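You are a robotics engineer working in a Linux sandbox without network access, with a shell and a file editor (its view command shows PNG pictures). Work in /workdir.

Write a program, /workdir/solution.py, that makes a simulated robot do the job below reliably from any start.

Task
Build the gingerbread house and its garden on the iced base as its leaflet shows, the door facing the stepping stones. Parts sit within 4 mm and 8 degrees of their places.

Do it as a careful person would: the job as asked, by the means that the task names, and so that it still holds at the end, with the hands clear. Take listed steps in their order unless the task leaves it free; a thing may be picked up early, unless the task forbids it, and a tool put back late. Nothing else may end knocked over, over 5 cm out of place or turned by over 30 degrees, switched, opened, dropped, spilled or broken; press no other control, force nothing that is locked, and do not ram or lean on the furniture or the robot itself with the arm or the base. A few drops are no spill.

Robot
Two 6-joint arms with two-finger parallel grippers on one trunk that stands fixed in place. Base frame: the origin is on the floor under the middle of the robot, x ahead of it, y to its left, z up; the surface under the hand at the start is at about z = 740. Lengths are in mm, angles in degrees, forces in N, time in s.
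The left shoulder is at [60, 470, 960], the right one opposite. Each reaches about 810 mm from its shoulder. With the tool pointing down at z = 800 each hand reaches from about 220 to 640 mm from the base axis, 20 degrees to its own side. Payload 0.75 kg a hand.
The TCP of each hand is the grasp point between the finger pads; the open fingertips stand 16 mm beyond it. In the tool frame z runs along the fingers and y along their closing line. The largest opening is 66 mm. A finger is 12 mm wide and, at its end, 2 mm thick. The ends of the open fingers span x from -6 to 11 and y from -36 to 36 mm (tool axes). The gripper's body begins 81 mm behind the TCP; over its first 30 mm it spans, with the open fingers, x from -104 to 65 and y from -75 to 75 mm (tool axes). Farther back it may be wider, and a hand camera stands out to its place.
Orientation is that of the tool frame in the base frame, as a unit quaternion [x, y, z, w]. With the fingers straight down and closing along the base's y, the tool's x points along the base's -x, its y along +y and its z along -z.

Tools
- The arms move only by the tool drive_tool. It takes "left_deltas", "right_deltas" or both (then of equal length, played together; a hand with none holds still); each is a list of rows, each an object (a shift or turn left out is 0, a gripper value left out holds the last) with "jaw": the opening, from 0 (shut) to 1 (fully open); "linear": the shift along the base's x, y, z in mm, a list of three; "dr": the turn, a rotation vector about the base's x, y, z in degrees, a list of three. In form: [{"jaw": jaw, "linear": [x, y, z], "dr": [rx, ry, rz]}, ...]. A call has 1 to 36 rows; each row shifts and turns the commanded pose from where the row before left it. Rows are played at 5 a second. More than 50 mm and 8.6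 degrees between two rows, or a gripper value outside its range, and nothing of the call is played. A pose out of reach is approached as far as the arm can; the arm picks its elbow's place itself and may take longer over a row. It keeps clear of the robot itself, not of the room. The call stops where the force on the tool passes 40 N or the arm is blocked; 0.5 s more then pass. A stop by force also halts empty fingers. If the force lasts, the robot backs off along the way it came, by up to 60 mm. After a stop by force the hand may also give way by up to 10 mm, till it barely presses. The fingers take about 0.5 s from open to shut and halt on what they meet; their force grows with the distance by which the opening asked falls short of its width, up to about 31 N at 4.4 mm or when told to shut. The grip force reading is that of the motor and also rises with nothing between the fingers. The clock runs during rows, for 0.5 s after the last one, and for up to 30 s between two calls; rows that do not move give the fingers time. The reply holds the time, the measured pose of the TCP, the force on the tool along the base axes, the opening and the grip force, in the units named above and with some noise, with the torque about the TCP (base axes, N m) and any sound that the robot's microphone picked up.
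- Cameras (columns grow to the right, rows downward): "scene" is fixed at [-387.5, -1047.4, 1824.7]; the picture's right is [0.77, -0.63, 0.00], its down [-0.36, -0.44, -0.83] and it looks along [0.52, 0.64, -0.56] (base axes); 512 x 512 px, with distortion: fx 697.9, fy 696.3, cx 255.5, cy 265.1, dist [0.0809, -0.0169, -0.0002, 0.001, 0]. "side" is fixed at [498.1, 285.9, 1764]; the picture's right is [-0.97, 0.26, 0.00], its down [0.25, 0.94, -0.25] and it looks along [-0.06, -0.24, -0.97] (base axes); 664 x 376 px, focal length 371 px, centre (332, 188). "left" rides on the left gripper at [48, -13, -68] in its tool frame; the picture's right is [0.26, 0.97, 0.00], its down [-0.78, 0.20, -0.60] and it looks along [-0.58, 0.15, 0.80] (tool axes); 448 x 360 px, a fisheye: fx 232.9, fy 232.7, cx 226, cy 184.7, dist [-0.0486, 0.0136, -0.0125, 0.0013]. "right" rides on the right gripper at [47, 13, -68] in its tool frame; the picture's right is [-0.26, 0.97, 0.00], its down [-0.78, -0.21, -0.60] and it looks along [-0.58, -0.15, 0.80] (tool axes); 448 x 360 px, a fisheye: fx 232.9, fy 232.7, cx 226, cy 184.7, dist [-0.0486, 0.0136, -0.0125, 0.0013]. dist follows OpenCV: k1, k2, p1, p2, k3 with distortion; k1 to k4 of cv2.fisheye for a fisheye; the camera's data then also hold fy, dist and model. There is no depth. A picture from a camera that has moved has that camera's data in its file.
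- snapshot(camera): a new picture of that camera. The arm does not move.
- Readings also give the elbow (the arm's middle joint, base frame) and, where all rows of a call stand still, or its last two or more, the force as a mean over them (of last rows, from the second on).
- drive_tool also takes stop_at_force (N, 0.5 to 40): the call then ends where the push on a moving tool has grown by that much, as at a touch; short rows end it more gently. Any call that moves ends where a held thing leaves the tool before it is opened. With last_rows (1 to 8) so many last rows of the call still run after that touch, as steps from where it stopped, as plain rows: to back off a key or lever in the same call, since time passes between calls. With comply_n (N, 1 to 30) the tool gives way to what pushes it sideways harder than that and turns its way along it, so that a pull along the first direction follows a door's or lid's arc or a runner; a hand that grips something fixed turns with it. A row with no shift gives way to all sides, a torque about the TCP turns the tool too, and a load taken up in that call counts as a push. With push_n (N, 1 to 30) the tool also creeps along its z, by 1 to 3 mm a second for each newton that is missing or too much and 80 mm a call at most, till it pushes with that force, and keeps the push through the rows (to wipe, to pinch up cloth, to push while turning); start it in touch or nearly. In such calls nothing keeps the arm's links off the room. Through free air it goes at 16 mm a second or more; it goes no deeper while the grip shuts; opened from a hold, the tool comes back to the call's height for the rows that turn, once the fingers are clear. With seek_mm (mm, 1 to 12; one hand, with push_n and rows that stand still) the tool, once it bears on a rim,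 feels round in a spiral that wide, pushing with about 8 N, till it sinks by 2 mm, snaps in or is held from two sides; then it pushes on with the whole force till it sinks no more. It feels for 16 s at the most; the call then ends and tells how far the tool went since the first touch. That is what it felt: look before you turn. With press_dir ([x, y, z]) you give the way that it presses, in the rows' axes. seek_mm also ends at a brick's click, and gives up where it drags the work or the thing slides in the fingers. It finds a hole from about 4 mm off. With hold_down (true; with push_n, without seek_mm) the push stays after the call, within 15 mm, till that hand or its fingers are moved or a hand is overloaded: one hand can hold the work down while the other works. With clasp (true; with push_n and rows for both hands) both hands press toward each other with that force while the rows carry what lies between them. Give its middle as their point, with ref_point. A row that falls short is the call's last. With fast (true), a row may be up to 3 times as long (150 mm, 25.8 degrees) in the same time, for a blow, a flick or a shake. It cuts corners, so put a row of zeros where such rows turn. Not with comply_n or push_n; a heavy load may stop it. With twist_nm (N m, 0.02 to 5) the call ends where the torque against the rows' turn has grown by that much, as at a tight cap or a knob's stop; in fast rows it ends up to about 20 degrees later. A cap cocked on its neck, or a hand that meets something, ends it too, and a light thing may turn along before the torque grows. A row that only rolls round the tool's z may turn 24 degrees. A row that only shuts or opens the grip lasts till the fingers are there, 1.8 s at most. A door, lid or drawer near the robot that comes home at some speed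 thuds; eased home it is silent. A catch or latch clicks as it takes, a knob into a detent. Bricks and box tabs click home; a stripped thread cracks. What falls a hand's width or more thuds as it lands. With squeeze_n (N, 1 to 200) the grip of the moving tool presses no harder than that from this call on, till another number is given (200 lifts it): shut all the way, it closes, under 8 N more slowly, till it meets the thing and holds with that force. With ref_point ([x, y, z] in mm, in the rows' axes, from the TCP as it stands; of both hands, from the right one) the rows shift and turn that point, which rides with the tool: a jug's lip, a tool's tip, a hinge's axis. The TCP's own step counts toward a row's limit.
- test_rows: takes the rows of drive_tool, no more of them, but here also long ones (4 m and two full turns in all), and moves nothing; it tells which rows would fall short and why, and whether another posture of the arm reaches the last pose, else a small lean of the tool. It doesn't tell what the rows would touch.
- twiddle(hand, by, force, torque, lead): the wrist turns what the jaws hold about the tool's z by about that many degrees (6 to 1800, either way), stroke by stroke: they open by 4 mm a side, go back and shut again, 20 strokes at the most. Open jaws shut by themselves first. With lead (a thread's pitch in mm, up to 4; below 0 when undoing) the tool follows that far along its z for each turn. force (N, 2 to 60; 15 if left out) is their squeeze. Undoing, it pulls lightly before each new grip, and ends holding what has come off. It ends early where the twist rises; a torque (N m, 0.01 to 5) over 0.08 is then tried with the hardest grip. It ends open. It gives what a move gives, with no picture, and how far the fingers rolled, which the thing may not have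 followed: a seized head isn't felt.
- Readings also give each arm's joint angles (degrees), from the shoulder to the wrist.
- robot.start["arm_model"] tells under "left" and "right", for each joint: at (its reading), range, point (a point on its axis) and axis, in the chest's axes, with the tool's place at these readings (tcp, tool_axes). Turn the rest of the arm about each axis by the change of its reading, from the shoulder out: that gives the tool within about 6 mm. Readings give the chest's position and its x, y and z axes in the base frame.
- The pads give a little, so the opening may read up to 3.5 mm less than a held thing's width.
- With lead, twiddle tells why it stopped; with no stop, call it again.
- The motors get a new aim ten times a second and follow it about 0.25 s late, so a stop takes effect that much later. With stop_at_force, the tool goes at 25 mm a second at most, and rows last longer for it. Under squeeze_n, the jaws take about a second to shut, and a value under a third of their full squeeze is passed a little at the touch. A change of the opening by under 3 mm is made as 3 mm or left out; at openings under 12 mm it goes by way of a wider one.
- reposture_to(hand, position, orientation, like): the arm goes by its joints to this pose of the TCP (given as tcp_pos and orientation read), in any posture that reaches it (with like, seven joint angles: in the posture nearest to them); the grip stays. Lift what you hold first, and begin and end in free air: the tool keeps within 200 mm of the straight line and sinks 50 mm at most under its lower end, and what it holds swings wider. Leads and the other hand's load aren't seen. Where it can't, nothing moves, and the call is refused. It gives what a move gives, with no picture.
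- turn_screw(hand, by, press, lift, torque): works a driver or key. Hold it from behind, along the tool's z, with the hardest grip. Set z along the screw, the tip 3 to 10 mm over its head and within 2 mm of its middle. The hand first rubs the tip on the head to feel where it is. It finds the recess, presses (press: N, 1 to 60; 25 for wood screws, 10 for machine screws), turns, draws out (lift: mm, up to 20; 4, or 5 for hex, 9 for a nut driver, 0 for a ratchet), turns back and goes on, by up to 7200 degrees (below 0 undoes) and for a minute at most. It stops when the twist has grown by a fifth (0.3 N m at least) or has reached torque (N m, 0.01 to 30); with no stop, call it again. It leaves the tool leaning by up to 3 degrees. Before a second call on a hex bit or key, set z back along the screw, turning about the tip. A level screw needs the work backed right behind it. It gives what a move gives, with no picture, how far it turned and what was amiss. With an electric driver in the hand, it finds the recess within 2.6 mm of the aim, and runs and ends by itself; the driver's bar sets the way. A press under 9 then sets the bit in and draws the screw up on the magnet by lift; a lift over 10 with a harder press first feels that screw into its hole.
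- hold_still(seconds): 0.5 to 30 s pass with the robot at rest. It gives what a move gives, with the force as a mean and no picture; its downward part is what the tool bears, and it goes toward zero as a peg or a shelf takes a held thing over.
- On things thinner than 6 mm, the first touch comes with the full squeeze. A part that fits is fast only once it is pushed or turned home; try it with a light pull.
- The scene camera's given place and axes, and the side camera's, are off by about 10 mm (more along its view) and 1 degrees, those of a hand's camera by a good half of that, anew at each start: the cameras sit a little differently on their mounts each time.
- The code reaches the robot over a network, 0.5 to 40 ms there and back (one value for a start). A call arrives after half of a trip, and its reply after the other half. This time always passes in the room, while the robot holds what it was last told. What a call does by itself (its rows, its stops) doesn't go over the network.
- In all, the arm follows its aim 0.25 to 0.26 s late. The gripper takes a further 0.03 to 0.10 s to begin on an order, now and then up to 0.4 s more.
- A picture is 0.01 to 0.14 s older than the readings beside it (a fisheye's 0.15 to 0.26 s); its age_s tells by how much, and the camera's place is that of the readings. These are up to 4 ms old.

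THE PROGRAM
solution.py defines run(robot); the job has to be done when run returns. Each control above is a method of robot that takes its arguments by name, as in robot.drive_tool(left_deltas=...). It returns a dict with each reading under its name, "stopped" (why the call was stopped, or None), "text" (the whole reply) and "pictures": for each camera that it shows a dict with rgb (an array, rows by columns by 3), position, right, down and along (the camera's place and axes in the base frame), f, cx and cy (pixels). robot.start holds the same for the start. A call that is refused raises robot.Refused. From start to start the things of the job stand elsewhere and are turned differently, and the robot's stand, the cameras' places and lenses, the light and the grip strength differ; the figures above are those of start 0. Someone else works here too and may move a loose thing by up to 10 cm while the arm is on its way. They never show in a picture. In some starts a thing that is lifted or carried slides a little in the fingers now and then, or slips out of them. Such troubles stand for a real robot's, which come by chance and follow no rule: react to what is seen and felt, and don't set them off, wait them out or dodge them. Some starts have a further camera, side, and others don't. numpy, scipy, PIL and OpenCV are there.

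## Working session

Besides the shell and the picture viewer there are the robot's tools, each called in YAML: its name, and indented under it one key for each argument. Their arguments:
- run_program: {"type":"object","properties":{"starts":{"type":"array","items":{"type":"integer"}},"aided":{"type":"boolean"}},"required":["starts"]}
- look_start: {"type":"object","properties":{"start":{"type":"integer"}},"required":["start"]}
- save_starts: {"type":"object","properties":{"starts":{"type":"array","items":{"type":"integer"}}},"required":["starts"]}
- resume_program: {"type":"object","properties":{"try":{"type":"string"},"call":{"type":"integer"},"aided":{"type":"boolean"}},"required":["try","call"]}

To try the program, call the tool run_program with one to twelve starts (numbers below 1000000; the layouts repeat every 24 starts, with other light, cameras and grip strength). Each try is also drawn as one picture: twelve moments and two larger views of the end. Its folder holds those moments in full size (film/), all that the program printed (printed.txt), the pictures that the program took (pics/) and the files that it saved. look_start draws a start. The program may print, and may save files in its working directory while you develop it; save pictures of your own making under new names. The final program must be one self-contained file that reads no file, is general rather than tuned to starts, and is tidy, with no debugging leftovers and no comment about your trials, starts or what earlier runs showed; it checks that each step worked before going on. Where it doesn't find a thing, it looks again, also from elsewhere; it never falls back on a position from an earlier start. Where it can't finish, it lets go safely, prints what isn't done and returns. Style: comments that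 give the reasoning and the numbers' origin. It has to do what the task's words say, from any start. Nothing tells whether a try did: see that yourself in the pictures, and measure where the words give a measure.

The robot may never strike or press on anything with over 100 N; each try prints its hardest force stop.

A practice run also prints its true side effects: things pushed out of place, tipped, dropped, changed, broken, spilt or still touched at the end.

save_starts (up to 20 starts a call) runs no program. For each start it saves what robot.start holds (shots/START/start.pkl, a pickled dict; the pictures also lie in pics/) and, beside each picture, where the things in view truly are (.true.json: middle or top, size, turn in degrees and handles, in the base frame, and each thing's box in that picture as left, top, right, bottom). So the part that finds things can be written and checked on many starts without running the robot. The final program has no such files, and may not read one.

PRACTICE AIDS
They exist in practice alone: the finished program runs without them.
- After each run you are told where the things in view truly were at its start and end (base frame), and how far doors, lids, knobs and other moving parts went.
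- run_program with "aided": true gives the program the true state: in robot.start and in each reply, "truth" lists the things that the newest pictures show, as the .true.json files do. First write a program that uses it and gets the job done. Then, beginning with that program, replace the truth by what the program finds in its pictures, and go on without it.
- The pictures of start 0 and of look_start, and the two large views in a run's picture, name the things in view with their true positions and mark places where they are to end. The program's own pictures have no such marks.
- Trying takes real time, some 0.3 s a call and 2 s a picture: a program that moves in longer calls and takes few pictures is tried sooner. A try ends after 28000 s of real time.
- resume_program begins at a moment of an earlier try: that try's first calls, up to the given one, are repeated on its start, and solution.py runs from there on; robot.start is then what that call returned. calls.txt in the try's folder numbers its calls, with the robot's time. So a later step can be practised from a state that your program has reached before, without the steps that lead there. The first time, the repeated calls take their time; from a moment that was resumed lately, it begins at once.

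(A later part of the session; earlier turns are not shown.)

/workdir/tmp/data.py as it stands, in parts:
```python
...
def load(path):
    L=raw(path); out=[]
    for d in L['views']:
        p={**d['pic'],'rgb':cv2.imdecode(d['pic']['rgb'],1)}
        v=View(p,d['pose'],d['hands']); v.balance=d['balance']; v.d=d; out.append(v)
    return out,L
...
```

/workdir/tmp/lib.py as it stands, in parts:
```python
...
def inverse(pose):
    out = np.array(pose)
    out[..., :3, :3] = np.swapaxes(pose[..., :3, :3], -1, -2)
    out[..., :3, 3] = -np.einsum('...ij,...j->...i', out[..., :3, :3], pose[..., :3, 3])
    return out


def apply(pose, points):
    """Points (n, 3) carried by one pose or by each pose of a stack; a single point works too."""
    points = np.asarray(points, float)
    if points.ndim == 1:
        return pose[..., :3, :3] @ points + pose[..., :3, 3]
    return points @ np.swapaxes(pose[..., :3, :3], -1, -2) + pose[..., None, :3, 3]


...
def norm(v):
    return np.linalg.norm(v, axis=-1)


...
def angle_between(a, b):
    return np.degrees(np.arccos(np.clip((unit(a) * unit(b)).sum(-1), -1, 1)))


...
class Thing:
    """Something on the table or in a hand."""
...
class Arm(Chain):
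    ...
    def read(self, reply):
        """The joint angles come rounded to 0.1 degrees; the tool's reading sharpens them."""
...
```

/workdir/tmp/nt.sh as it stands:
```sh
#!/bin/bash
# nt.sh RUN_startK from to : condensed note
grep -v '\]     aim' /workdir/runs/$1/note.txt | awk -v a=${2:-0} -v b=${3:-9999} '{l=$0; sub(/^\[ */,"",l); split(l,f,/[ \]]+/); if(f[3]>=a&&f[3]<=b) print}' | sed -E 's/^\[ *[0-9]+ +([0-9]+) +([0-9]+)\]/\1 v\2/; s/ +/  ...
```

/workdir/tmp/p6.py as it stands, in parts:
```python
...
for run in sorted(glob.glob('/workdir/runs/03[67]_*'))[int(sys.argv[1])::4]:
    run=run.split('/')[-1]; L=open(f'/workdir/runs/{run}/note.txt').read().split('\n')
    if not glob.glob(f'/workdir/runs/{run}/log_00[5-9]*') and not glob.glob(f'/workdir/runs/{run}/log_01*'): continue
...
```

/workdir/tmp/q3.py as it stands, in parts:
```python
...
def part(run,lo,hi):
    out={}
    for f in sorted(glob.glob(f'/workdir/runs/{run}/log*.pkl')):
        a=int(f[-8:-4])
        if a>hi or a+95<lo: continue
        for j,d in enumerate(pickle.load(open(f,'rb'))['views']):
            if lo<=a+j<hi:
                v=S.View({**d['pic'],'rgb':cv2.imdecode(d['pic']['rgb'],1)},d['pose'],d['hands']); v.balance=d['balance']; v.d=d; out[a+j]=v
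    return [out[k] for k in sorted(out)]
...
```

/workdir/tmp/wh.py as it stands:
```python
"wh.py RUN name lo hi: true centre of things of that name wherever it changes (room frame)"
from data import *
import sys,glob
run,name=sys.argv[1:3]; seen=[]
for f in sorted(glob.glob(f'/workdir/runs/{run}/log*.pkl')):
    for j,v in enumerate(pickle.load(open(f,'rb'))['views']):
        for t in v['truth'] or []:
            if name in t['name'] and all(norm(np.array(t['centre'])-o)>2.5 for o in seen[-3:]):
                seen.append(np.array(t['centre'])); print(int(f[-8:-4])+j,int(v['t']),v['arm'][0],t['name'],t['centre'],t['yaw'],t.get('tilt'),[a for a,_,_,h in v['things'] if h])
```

View /workdir/tmp/a.png

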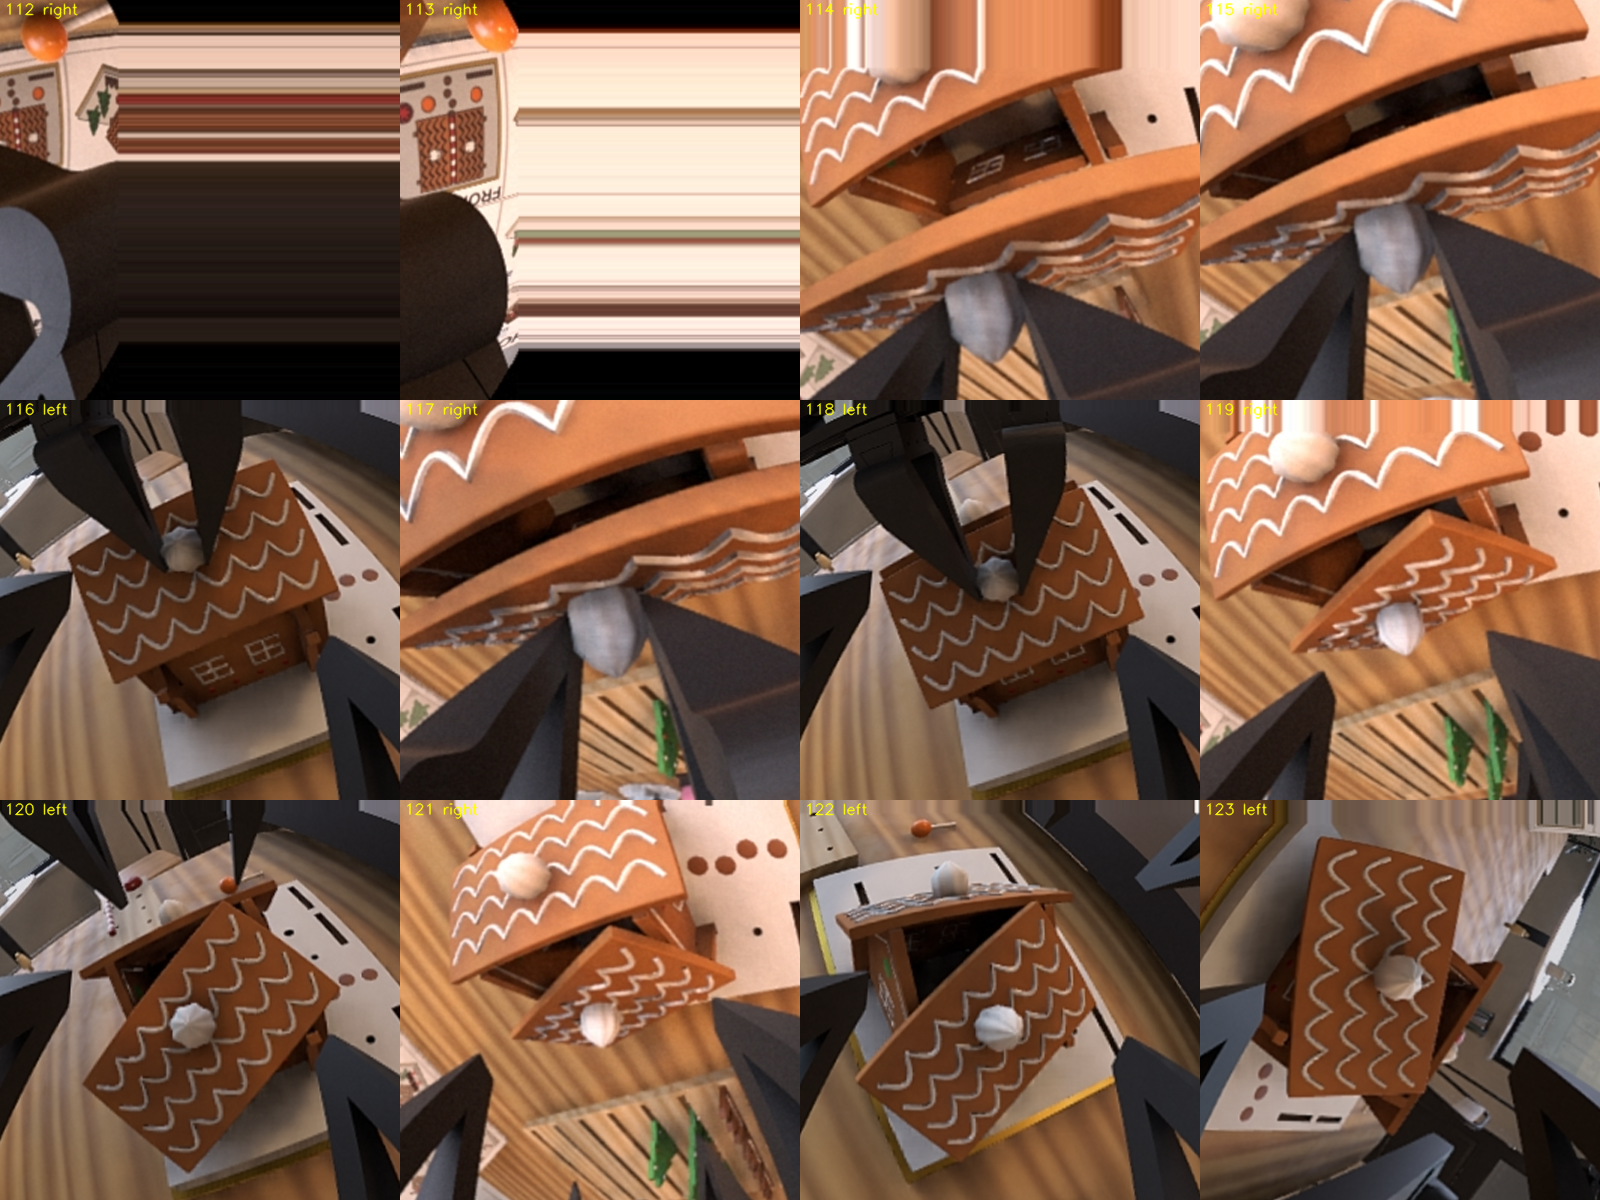

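```bash
cd /workdir/tmp; cat > p8.py <<'EOF'
"roof at its release: true offset from its place (slope, ridge, normal) against the belief"
from q3 import *
import sys
for run in sorted(glob.glob('/workdir/runs/03[678]_*')):
    run=run.split('/')[-1]; L=open(f'/workdir/runs/{run}/note.txt').read().split('\n')
    for n,l in enumerate(L):
        if 'verify' in l and ' roof ' in l and 'AT' in ''.join(L[n-3:n]) and 'roof' in [x for x in L[:n] if '] lower' in x][-1]:
            g=[x for x in L[n-3:n] if 'AT' in x][-1]; i=int(g[1:].split(']')[0].split()[2]); D=[]
            for f in sorted(glob.glob(f'/workdir/runs/{run}/log*.pkl')):
                a=int(f[-8:-4])
                if a<=i+4 and a+95>i-3: D+=[(a+j,d) for j,d in enumerate(pickle.load(open(f,'rb'))['views']) if i-2<=a+j<i+4]
            d=dict(D)[i-1]; P=[p for k,p,s,h in d['things'] if h][0]; c=S.Thing('roof',P).centre
            def tr(ds,name): return min([np.array(t['centre']) for x in ds for t in x['truth'] if name in t['name']] or [np.full(3,np.nan)],key=lambda q:norm(q-c))
            before,after=tr([x for j,x in D if j<i],'roof'),tr([x for j,x in D if j>=i],'roof')
            e=(before-after)@P[:3,:3]; arm=dict(D)[i-2]; T=arm['pose']@inverse(arm['mount'])
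            print(run[-3:],i,'fell',e.round(1),'z %.0f'%after[2],'grasp tilt %.0f cam %s'%(angle_between(T[:3,2],-P[:3,2]),apply(inverse(P),arm['pose'][:3,3]).round()),re.sub(' +',' ',g.split('try')[1]).split('[')[0],re.sub(' +',' ',g.split('AT')[1]))
EOF
python3 p8.py
```

```text
134 130 fell [0.1 0.1 1.4] z 832 grasp tilt 40 cam [-12.  18. 118.] 0 m0.68 n296   [-1.1 -0.2 -0.5 -0.6 1.1 -0.2]
134 148 fell [-2.7 -2.1  0.3] z 832 grasp tilt 40 cam [-93.  12.  54.] 0 m0.32 n284   [ 0.9 -1. -0.2 -0.3 0.1 0.2]
135 111 fell [0. 0. 0.] z 832 grasp tilt 20 cam [ -1. -23.  98.] 0 m0.61 n359   [ 0.5 -1.2 -1.1 -0.6 -0. -1. ]
135 126 fell [ 0.2 -2.   0.1] z 832 grasp tilt 30 cam [-74. -23.  56.] 0 m0.63 n297   [ 1.3 -0.9 0.1 0.7 0.3 0.5]
136 120 fell [-1.5  0.8  0. ] z 832 grasp tilt 20 cam [-15. -26. 114.] 0 m0.54 n194   [-0. 1.4 -0. 0.2 0.9 -0.4]
136 152 fell [0.5 2.1 0.4] z 832 grasp tilt 40 cam [-16. -27. 115.] 0 m0.70 n364   [ 1.2 -0.5 -1.6 -0.9 -2. -1.4]
137 109 fell [ 0.2 -0.9  1.4] z 832 grasp tilt 18 cam [-76. -25.  82.] 0 m0.55 n193   [ 1.5 0.1 -0.5 1.7 -1. 1.4]
137 119 fell [-0.6  0.   0.8] z 832 grasp tilt 57 cam [-95.  38.  26.] 0 m0.72 n242   [ 0.8 1.1 -2.1 2.5 -0.7 -0.2]
138 108 fell [-2.1 -0.   0.9] z 832 grasp tilt 28 cam [-86. -22.  68.] 0 m0.44 n289   [ 0.5 -0.4 -0.2 1.1 -0.9 0.5]
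138 118 fell [-1.3 -0.   1.5] z 832 grasp tilt 52 cam [-89.  41.  35.] 0 m0.57 n242   [-0.5 -0.4 1.1 0.5 2.4 0.4]
139 147 fell [-1.2  0.1  2.9] z 832 grasp tilt 26 cam [  1. -15. 123.] 0 m0.45 n264   [ 0.9 -0.7 -0.8 -0.6 0.4 -0.2]
139 162 fell [-0.5  0.1  2.2] z 832 grasp tilt 53 cam [-100.   42.   35.] 0 m0.64 n260   [ 0.4 -0.2 -1.9 -0. 0.2 0.4]
140 104 fell [0.7 2.1 0.6] z 832 grasp tilt 42 cam [ -8. -20. 117.] 0 m0.74 n343   [ 1.2 0.1 0.3 -0.5 1.4 -0.1]
140 114 fell [0.7 1.1 0.6] z 833 grasp tilt 28 cam [ -1. -16. 119.] 0 m0.67 n339   [ 1.1 -1.3 -2.2 -1.9 -1.9 -0.8]
140 143 fell [ 1.4  1.1 -0.2] z 833 grasp tilt 1 cam [ 28. -37.  96.] 0 m0.59 n357   [ 0.9 0.6 -0.1 0.1 0.3 0.3]
141 159 fell [ 0. -1.  0.] z 832 grasp tilt 18 cam [-60. -37.  83.] 0 m0.50 n295   [ 0.4 1.1 -0.4 1.4 -0.7 0.9]
141 173 fell [-1.4 -1.   0.1] z 832 grasp tilt 34 cam [-21.   4. 112.] 0 m0.59 n327   [-0.1 -0.6 0.3 0.8 0.2 0.5]
142 151 fell [-1.4  0.   0.1] z 832 grasp tilt 18 cam [-54. -41.  71.] 0 m0.45 n184   [-0.1 1.3 -0.7 1.5 -0.7 -0.2]
142 165 fell [-0. -1. -0.] z 832 grasp tilt 20 cam [35. 49. 77.] 0 m0.54 n352   [ 0.4 -0.5 0.1 0.6 1.2 -0. ]
143 117 fell [-0.3 -3.   1.1] z 832 grasp tilt 12 cam [-44. -14. 103.] 0 m0.64 n317   [-0.7 -0.2 0.2 0.7 -0.3 0.5]
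143 152 fell [-0.4 -0.8  2.3] z 832 grasp tilt 54 cam [-90.  43.  28.] 0 m0.69 n232   [ 0.7 -0.2 -0.3 -0.5 0.9 -0.3]
144 122 fell [-0.6 -1.1  2.1] z 832 grasp tilt 19 cam [ 14. -15. 117.] 0 m0.65 n301   [ 0.6 -1.6 -0.2 -1.4 -0.9 -1. ]
144 160 fell [-1.3  0.   1.5] z 832 grasp tilt 42 cam [-90. -39.  48.] 0 m0.63 n328   [-0.6 0.5 2.2 0.6 0.5 0.6]
145 140 fell [ 1.5 -3.1  1.2] z 832 grasp tilt 41 cam [-19.  31. 116.] 0 m0.71 n320   [ 0.2 -1.2 0.3 0.6 1.3 0.7]
145 154 fell [-0. -1. -0.] z 833 grasp tilt 45 cam [-16. -35. 117.] 0 m0.56 n366   [ 0.3 -0.4 1.4 2.1 -0.6 -0.7]
146 121 fell [ 1.5  4.  -0.1] z 833 grasp tilt 35 cam [-73.  31.  55.] 0 m0.58 n323   [ 0.2 -0. 1. -1.9 -1.3 -1.2]
146 135 fell [ 0.1 -0.   1.4] z 833 grasp tilt 33 cam [-16. -15. 104.] 0 m0.44 n192   [ 1.3 0. -1.5 0.1 -0.9 0.3]
147 112 fell [-1.3 -1.   1.5] z 832 grasp tilt 29 cam [-79.  30.  63.] 0 m0.54 n331   [-0.6 -1.4 0.6 -0.6 -0.2 -0.6]
147 122 fell [0. 1. 0.] z 832 grasp tilt 52 cam [-87. -34.  31.] 0 m0.76 n235   [ 0.2 1. -1.9 0. 2.9 0.1]
149 113 fell [-0.6  0.   0.8] z 832 grasp tilt 18 cam [-71. -43.  81.] 0 m0.56 n180   [ 0.6 0.3 -0.4 1.5 -0.3 0.7]
149 128 fell [-0.6  0.   0.8] z 832 grasp tilt 37 cam [-15.  22. 108.] 0 m0.31 n344   [ 1.4 -0.2 -1. 0.2 0. 0.1]
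150 120 fell [0. 0. 0.] z 832 grasp tilt 19 cam [-66. -37.  81.] 0 m0.56 n335   [ 1.9 1.3 -0.3 2.5 -0.7 1.1]
150 134 fell [-1.3 -1.1  0.2] z 832 grasp tilt 36 cam [-97. -18.  56.] 0 m0.48 n306   [ 2.7 0. -0.8 0.8 -2.1 0.2]
151 110 fell [1.1 0.3 0.9] z 832 grasp tilt 46 cam [-51. -53.  43.] 0 m0.65 n310   [ 1.1 -0.7 -0.2 -0.6 0.2 -0. ]
151 120 fell [0. 0. 0.] z 832 grasp tilt 37 cam [-23. -16.  93.] 0 m0.51 n172   [ 3.1 0.3 -2.1 -0.6 -1.2 -0.5]
152 129 fell [-0.5  0.1  2.2] z 832 grasp tilt 28 cam [ -2. -16. 118.] 0 m0.38 n274   [ 1.8 0.9 -1.6 0.1 -0.1 0. ]
152 139 fell [-0.  1. -0.] z 832 grasp tilt 38 cam [-74.  58.  54.] 0 m0.53 n345   [-1.4 1. -1.4 0.4 4.3 0. ]
153 133 fell [0. 0. 0.] z 832 grasp tilt 31 cam [46. 55. 64.] 0 m0.63 n362   [ 0.8 -0.1 -0.8 -0.5 -0.1 0. ]
153 161 fell [0.1 0.1 1.4] z 832 grasp tilt 46 cam [-62. -63.  40.] 0 m0.65 n287   [ 0.8 0.1 0.6 -0.7 0.2 -0.9]Traceback (most recent call last):
  File "/workdir/tmp/p8.py", line 12, in <module>
    d=dict(D)[i-1]; P=[p for k,p,s,h in d['things'] if h][0]; c=S.Thing('roof',P).centre
                      ~~~~~~~~~~~~~~~~~~~~~~~~~~~~~~~~~~~^^^
IndexError: list index out of range
```

```bash
cd /workdir/tmp; W=140 bash nt.sh 038_start156 25 110 | grep -v "gauge\|pregrasp\|closed"; echo; W=140 bash nt.sh 038_start156 474 500 | grep -v verify; python3 wh.py 038_start156 base
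```

```text
170 v26 confirm candy stick [510 -225 764] 0.75 True m0.76 n273 [0.4 0 -0.9 0.9 -0.1 -0.3] 2
179 v27 confirm lollipop [261 -157 749] 0.85 True m0.90 n85 [-0.2 -0.4 -0 -0.8 -4.7 -0.4] 1
188 v28 confirm lollipop [392 135 748] 0.85 True m1.00 n84 [0.1 0.6 -0 -1.2 3 -0.2] 1
195 v29 confirm cap [467 -295 768] 0.76 True m0.83 n24 [0.3 0.3 -0.8 0.2 0.1 0] 1
203 v30 confirm stem [637 -314 763] 0.62 True m0.85 n65 [-0.5 0.5 0.1 0.3 0.5 0.3] 1
203 v30 prepare missing [] ['base [567 28 749]', 'leaflet [896 1 875]', 'rack [585 294 746]', 'block [483 -226 750]', 'roof [597 -199 758]',
227 v31 drag rack [445 293 746] [-140 0 -0]
236 v33 find_holder rack [446 294 746] -178
244 v34 inspect lollipop [391 135 748]m0.90 n79 [-0.6 -0.6 0.1 -0.3 -5 1.1]
262 v36 pick True lollipop [392 135 772] left tilt 4 gap 21.1 slack 35
278 v37 put_down [273 199 751]
282 v38 inspect lollipop [258 217 748]m1.00 n78 [-2.3 2.1 0 0.2 1.3 -1.7]
288 v39 drag TROUBLE the base is no longer where it was [('drag', 2594)]
338 v49 follow base [644 39 749]m0.29 n1460 [0.8 -0.4 0.2 0 0 -0.5]
338 v49 follow rack [446 294 746]m0.83 n791 [0.4 1.2 -0.6 -0 0 -0.1]
338 v49 follow block [483 -226 750]m0.67 n1491 [0.1 -0.4 -0.1 -0 0 0.2]
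338 v49 sight_base m0.00 n0 [0 0 0]
338 v49 review done
338 v49 take_stock missing []
380 v50 drag base [644 39 749] [-300 -20 -0]
428 v56 find_holder base [645 38 749] -85
470 v57 drag base [645 38 749] [-300 -20 -0]
511 v63 find_holder base [649 36 749] -85
538 v64 STOP stopped in row 1 (left hand): the force on the tool passed its limit at 40 N (the readings are from after the stop); the comman
542 v64 drag base [450 27 749] [-300 0 -0]
595 v70 find_holder base [500 38 749] -63
608 v72 inspect footed tree [388 255 782]m0.62 n140 [-0.4 -1.3 0.9 -1.5 0.6 3]
624 v74 pick True footed tree [390 254 806] left tilt 23 gap 5.1 slack 21
624 v74 step TROUBLE no free place for the footed tree [('step', 2875), ('arrange', 2758), ('haul', 2768), ('plan_put_down', 2137)]
688 v84 follow base [500 38 749]m0.95 n1248 [-0.2 -0.1 -0.1 0 -0 0.1]
688 v84 follow rack [433 300 746]m0.66 n834 [-12.8 6.1 -0.1 0 0 -1.1]
688 v84 follow block [483 -226 750]m0.68 n1317 [-0.1 -0.5 -0.4 0 0 0.1]
688 v84 sight_base m0.00 n0 [0 0 0]
688 v84 review done
688 v84 take_stock missing []
714 v85 put_down [393 235 743]
740 v86 drag base [445 34 749] [-60 0 -0]
797 v92 find_holder base [452 34 749] -68
804 v93 inspect lollipop [260 -159 748]m0.93 n88 [-0.4 -1.2 0 0.7 2.4 -0.6]
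828 v95 pick True lollipop [259 -159 771] right tilt 25 gap 21.1 slack 41
846 v96 put_down [343 -276 751]
849 v97 inspect lollipop [360 -285 747]m1.00 n82 [0.2 0.2 0 0.3 1.2 0.8]
874 v98 drag base [351 -8 749] [-100 -40 -0]
920 v104 find_holder base [367 0 749] -70
952 v105 drag base [356 -5 749] [-20 0 -0]

3055 v474 sight_base m0.57 n126 [-0.3 0.4 0.3] | m0.78 n25 [-0 -0 0.3] | m0.50 n103 [0.1 0.4 0.2]
3055 v474 gauge v2 try0 m0.65 n76 [-0.5 0.2 0.2 0.4 -0.8 -0.3] AT [0.4 -0.5 7 0.2 0.8 -0.3]
3059 v476 sight_base m0.52 n127 [0.5 0 0.3] | m0.65 n24 [0 -0 0.4] | m0.51 n103 [-0.1 0.2 0.3]
3059 v476 gauge v2 try0 m0.56 n63 [-0 0.4 0.1 -0 -0.2 -0.2] AT [0.2 -0.6 1 -0.6 0.3 0.2]
3066 v478 sight_base m0.59 n152 [-0.2 -0.4 0.4] | m0.80 n40 [-0 0 0.4] | m0.53 n106 [0.1 0.3 0.4]
3081 v479 STOP stopped in row 1 (left hand): the force on the tool passed its limit at 40 N (the readings are from after the stop); the comm
3084 v479 drag rack [438 298 746] [151.87 -5.94 0]
3092 v481 find_holder rack [438 301 746] -179
3103 v482 STOP stopped in row 1 (left hand): the force on the tool passed its limit at 40 N (the readings are from after the stop); the comm
3107 v482 drag rack [445 297 746] [146.71 -6.24 0]
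3114 v484 find_holder rack [444 298 746] -179
3126 v485 STOP stopped in row 1 (left hand): the force on the tool passed its limit at 40 N (the readings are from after the stop); the comm
3130 v485 drag rack [448 296 746] [140.78 -3.97 0]
3138 v487 find_holder rack [448 296 745] -179
3173 v492 review done
3191 v493 STOP stopped in row 1 (left hand): the force on the tool passed its limit at 40 N (the readings are from after the stop); the comm
3195 v493 drag rack [474 288 745] [136.73 -1.31 0]
3203 v495 find_holder rack [473 289 746] -179
3224 v496 drag rack [590 296 746] [111.48 5.72 0]
3232 v498 find_holder rack [588 295 746] -179
3242 v498 TODO []
3242 v498 end; waited 6203 cpu 327 calls 2289 rss 431
0 21 l iced base [566.0, 28.0, 749.0] -84.0 0 []
38 288 l iced base [643.0, 40.0, 749.0] -85.0 0 []
57 474 l iced base [648.0, 37.0, 749.0] -85.0 0 []
64 545 l iced base [498.0, 39.0, 749.0] -63.0 0 []
86 745 l iced base [451.0, 35.0, 749.0] -68.0 0 []
98 877 l iced base [365.0, 1.0, 749.0] -70.0 0 []
105 957 l iced base [359.0, -2.0, 749.0] -71.0 0 []
```

```bash
cd /workdir/tmp; awk '{split($0,a,"]"); n=split(a[1],b," "); if (b[n]>=236 && b[n]<=290) print}' ../runs/038_start157/note.txt | cut -c16-135 | sed 's/  */ /g' | head -70; python3 wh.py 038_start157 "footed" | tail -8; for k in 156 157 158 159 160 162 163 164; do echo $k $(grep "\] lower" ../runs/038_start$k/note.txt | awk '{for(i=1;i<=NF;i++) if($i=="lower") print $(i+1)}' | uniq -c | awk '{printf "%s:%s ",substr($2,1,4),$1}'); done
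```

```text
 verify SEATED footed tree [264. -2. 783.]m0.20 n144 [-3.5 -0.2 -0.7 -0.4 -0.8 -0.8]
 inspect pointed tree [359. 266. 783.]m0.79 n121 [ 0.2 -0. 1.4 10.2 0.6 -0.6]
 pregrasp m0.37 n52 [-13.4 -1. -0.1 -0.4 -1.6 0.7]
 closed 5.2/6 force 20.1 [-0.8 -1.1 -1.4 0. -0.1 0. ]
 gauge v1 try0 m0.67 n54 [ 0.2 1.2 -0.7 -0.1 -1.3 -0.3] 
 pick True pointed tree [361. 267. 810.] left tilt 23 gap 4.8 slack 44
 sight_base m0.57 n35 [-0.1 1.1 0. ] | m0.58 n33 [ 0. -0. 0.]
 gauge v1 try0 m0.62 n56 [ 0.4 1. 1.2 -0.1 1.6 0.3] 
 sight_base m0.67 n82 [ 1.1 -2.6 -0.3] | m0.77 n37 [ 0.2 -2.7 0.1] | m0.95 n44 [-0.8 -0.5 -0.8]
 gauge v2 try1 m0.51 n139 [ 0.3 0.9 3.3 0.5 -2.3 1.1] 
 lower pointed tree left tilt 20 slack 19
 aim [ 0. 0. 70.] err [ 0.7 -2. -3.5 -0.1 -0.2 0.1]
 aim [ 0. 0. 61.] err [ 0.8 -0.1 -0.4 -0.2 -0. 0.2]
 aim [ 0. 0. 54.] err [ 0.8 0.5 -0.7 0.1 -0.2 -0.2]
 sight_base m0.72 n65 [ 1.1 0.8 -0.3] | m0.53 n34 [ 0.8 -1.4 1.7] | m1.00 n47 [ 0.2 -0.2 -0.7]
 gauge v2 try0 m0.58 n137 [-0.5 0.6 0.2 0.7 0.5 0.8] AT [ 1.2 2. 53.2 0.1 0.4 -0. ]
 aim [ 0. 0. 45.1] err [ 1.7 1.2 -2.6 0.4 -0.3 0.1]
 aim [ 0. 0. 25.] err [-0.1 0.9 -1.1 0.2 -0.1 -0.2]
 sight_base m0.57 n89 [-2. -0.1 -0.3] | m0.68 n38 [ 0.3 -2.1 0.7] | m1.00 n39 [-1.1 -0.4 -0.7]
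 gauge v2 try0 m0.52 n111 [ 0.6 0.8 -0.4 0.5 -0.4 0.8] AT [-0.7 -0.8 24.3 0.6 -0. 0. ]
 aim [-0. -0. 16.3] err [ 0.4 -0.1 -2. 0.2 -0.2 -0.1]
 aim [-0. -0. -2.] err [-0.4 -0.2 1.4 0.1 0.1 0.1]
 sight_base m0.61 n71 [ 1.8 0.1 -0.2] | m0.66 n36 [ 1.9 -2.9 -0.1] | m1.00 n44 [ 0. -0.5 -0.6]
 gauge v2 try0 m0.45 n92 [ 2.1 -1.3 -3.3 -0.3 1.1 0. ] AT [-1.5 -0.3 3.8 1. 1.3 0.4]
 sight_base m0.69 n79 [-1.8 0.6 -0.3] | m0.86 n33 [ 0.1 -2.8 0.2] | m1.00 n41 [-1.1 -0.5 -0.8]
 gauge v2 try3 m0.55 n140 [-0.9 0.7 1.5 0.3 -2.2 1.3] 
 lower pointed tree left tilt 21 slack 21
 aim [ 0.2 0.3 70. ] err [ 0.1 -0. -1.7 -0. -0. -0. ]
 aim [ 0.2 0.3 61. ] err [-0.2 -0.7 -1.2 -0. -0.2 -0.1]
 aim [ 0.2 0.3 54. ] err [ 0.1 1.5 -0.6 0.4 0.1 -0. ]
 sight_base m0.81 n62 [-1.3 -0.6 -0.4] | m0.44 n32 [ 0.3 -0.9 1.4] | m1.00 n47 [-0. -0. -0.6]
 gauge v2 try0 m0.57 n137 [-1.1 1. 0.3 0.5 0.7 0.8] AT [ 0.9 3.3 53. 0.3 0.8 0.3]
 aim [ 0.2 0.3 44.6] err [ 1.2 -0.4 -0. 0. -0.1 -0.1]
 aim [ 0.2 0.3 25. ] err [ 0.2 -0. 0.5 0. 0. -0. ]
 sight_base m0.57 n89 [-1.5 -0.3 -0.4] | m0.64 n39 [ 0.4 -1.5 0.9] | m1.00 n44 [-1. -0.2 -0.7]
 gauge v2 try0 m0.58 n112 [1.3 0.8 0.2 0.4 0.6 0.3] AT [-1. -1.5 26. 0.4 0.6 0.5]
 aim [ 0.2 0.3 17.8] err [ 0.9 0. -0.4 0.2 -0. 0.2]
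 aim [ 0.2 0.3 -2. ] err [-1.1 0.4 1.5 -0. 0.2 -0. ]
 sight_base m0.65 n68 [ 1.8 -0.7 -0.2] | m0.67 n35 [-0. -2.7 0.2] | m0.92 n42 [-1. -0.4 -0.6]
 gauge v2 try0 m0.42 n93 [ 1.7 0.6 -3.5 -0.5 0.5 -0.3] AT [-0.6 0.5 4.1 1.3 0.9 0.1]
 sight_base m0.73 n65 [ 1.7 0.7 -0.3] | m0.77 n34 [ 0.7 -2.8 0.3] | m1.00 n47 [-0. -0.1 -0.6]
 gauge v2 try1 m0.52 n140 [-2.4 0. 3.7 0.4 -1.7 1.5] 
 lower pointed tree left tilt 21 slack 20
 aim [-0.5 -0. 70. ] err [ 0.9 0.3 -0.9 0.2 -0.1 0.3]
 aim [-0.5 -0. 61. ] err [ 1.3 0.7 0.1 -0. -0.1 -0.3]
 aim [-0.5 -0. 54. ] err [ 0.9 0.2 -1.8 0. -0.2 -0.2]
 sight_base m0.70 n79 [-0.9 -0.1 -0.4] | m0.61 n33 [ 0.5 -0.9 1.5] | m1.00 n44 [-0.9 -0.2 -0.7]
 gauge v2 try0 m0.51 n135 [-0.1 0.9 -0.3 0.5 1.5 0.2] AT [-0.2 -0.5 53. 0.2 1.3 1.2]
 aim [-0.5 -0. 44.5] err [ 0.6 -0.6 0.7 0.2 -0.1 0. ]
 aim [-0.5 -0. 25. ] err [ 0.8 0.5 -2.1 0.1 -0.1 -0. ]
 sight_base m0.55 n86 [-1. 1.3 -0.3] | m0.61 n40 [ 0.4 -1.4 0.9] | m1.00 n43 [-1.1 -0.1 -0.8]
 gauge v2 try0 m0.55 n115 [ 0.6 0.8 0.1 0.4 -0.4 0.3] AT [-0.3 -0. 23. 0.2 -0.5 -0.2]
 aim [-0.5 -0. 15.2] err [ 0.1 0.9 -2.3 0.3 -0.1 -0.1]
 aim [-0.5 -0. -2. ] err [-1.4 0.6 2. 0.1 0.3 -0.1]
 sight_base m0.63 n69 [ 1.7 -0.6 -0.1] | m0.63 n38 [ 1.9 -2.3 -0. ] | m1.00 n45 [-0. -0.3 -0.5]
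 gauge v2 try0 m0.50 n92 [ 1.6 -1.2 -2.9 -0.2 1. -0.1] AT [-1.9 0.6 3.5 0.8 1.3 -0. ]
 sight_base m0.72 n82 [-1.3 0.1 -0.3] | m0.85 n33 [-0. -2.9 0.2] | m1.00 n44 [-0.9 -0.3 -0.7]
 gauge v2 try1 m0.58 n140 [-1.7 0.9 2.7 0.5 -1.8 1.1] 
 lower pointed tree left tilt 21 slack 20
 aim [ 0.5 -0.4 70. ] err [ 0.6 1.4 -0.1 0.1 -0. -0. ]
 aim [ 0.5 -0.4 61. ] err [ 1.2 -0.6 -0.7 -0. 0. 0.1]
 aim [ 0.5 -0.4 54. ] err [-1. -0.4 0.9 0.2 0.3 0. ]
 sight_base m0.75 n69 [ 1. 0.4 -0.3] | m0.52 n33 [-0.1 -1. 1.8] | m1.00 n47 [-0.1 -0.1 -0.6]
 gauge v2 try0 m0.55 n137 [-0.8 1.2 -1.8 -0.2 0.7 0.1] AT [ 0.6 0.8 56.9 1.3 1. 0.7]
 sight_base m0.70 n81 [-1.1 -0.4 -0.3] | m0.84 n33 [-0.1 -2.4 0.3] | m1.00 n44 [-1. -0.3 -0.7]
 gauge v2 try0 m0.57 n138 [ 0.1 1.1 2.2 0.6 -0.7 1.2] 
 lower pointed tree left tilt 22 slack 20
 aim [-0.1 0.7 70. ] err [-0.2 -0.4 1.3 0.2 0.2 -0. ]
 aim [-0.1 0.7 61. ] err [-0.1 -1. -0.6 0.1 -0.1 0.1]
 aim [-0.1 0.7 54. ] err [-1.5 0.5 0.9 -0.1 0.1 0. ]
219 1386 r footed tree half [314.0, 273.0, 779.0] -102.0 10 ['footed tree']
225 1422 l footed tree half [314.0, 274.0, 804.0] -102.0 10 ['footed tree']
226 1428 l footed tree half [257.0, -4.0, 940.0] 179.0 1 ['footed tree']
226 1428 l footed tree half [259.0, -79.0, 782.0] -1.0 0 ['footed tree']
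227 1437 l footed tree half [259.0, -3.0, 802.0] 178.0 1 ['footed tree']
229 1446 l footed tree half [266.0, -4.0, 789.0] 179.0 15 ['footed tree']
231 1452 l footed tree half [260.0, -3.0, 783.0] 179.0 1 ['footed tree']
231 1452 l footed tree half [259.0, -79.0, 782.0] -1.0 0 ['footed tree']
156 wall:10 wind:1 door:1 roof:2 cand:1 foot:2 poin:3 stem:1 loll:3 cap:1 fenc:5
157 wall:4 wind:1 door:1 roof:2 cand:1 foot:5 poin:15 stem:1 loll:3 cap:1 fenc:4
158 wall:4 wind:1 door:1 roof:3 cand:1 foot:4 poin:4 stem:1 loll:2 cap:1 fenc:3
159 wall:7 wind:1 door:1 roof:2 cand:1 foot:3 poin:3 stem:1 loll:2 cap:1 fenc:5
160 wall:2 wind:1 door:1 roof:2 cand:1 foot:2 poin:2 stem:1 loll:2 cap:2 fenc:4
162 wall:3 wind:1 door:1 roof:2 cand:2 foot:2 poin:3 stem:1 loll:2 cap:1 fenc:16
163 wall:2 wind:1 door:1 roof:4 cand:1 foot:3 poin:2 stem:1 loll:5 cap:1 fenc:3
164 wall:2 wind:1 door:1 roof:2 cand:1 foot:3 poin:3 stem:1 loll:3 cap:1 fenc:3
```

```bash
cd /workdir; ls; wc -l src/*; cat build.py; ls runs | tail -20
```

```text
build.py
note.txt
pics
runs
shots
solution.py
src
src_v1
src_v2
src_v3
src_v4
src_v5
src_v6
src_v7
src_v8
src_v9
start0
tmp
   130 src/a_maths.py
    72 src/b_kin.py
   208 src/c_shapes.py
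   163 src/d_edges.py
   384 src/e_vision.py
   176 src/f_arm.py
   211 src/g_bench.py
    58 src/h_calibrate.py
   311 src/i_survey.py
    96 src/j_grasps.py
   435 src/k_plan.py
   375 src/l_handle.py
   302 src/m_build.py
  2921 total
import glob,sys
parts=sorted(glob.glob('/workdir/src/*.py'))
src=''.join(open(p).read() for p in parts)
open('/workdir/tmp/lib.py','w').write(src)
if len(sys.argv)>1:
    extra=''.join(open(f).read() for f in sys.argv[1:] if f!='final')
    open('/workdir/solution.py','w').write(src+extra)
037_start145
037_start146
037_start147
037_start148
037_start149
037_start150
037_start151
037_start152
037_start153
037_start154
037_start155
038_start156
038_start157
038_start158
038_start159
038_start160
038_start161
038_start162
038_start163
038_start164
```

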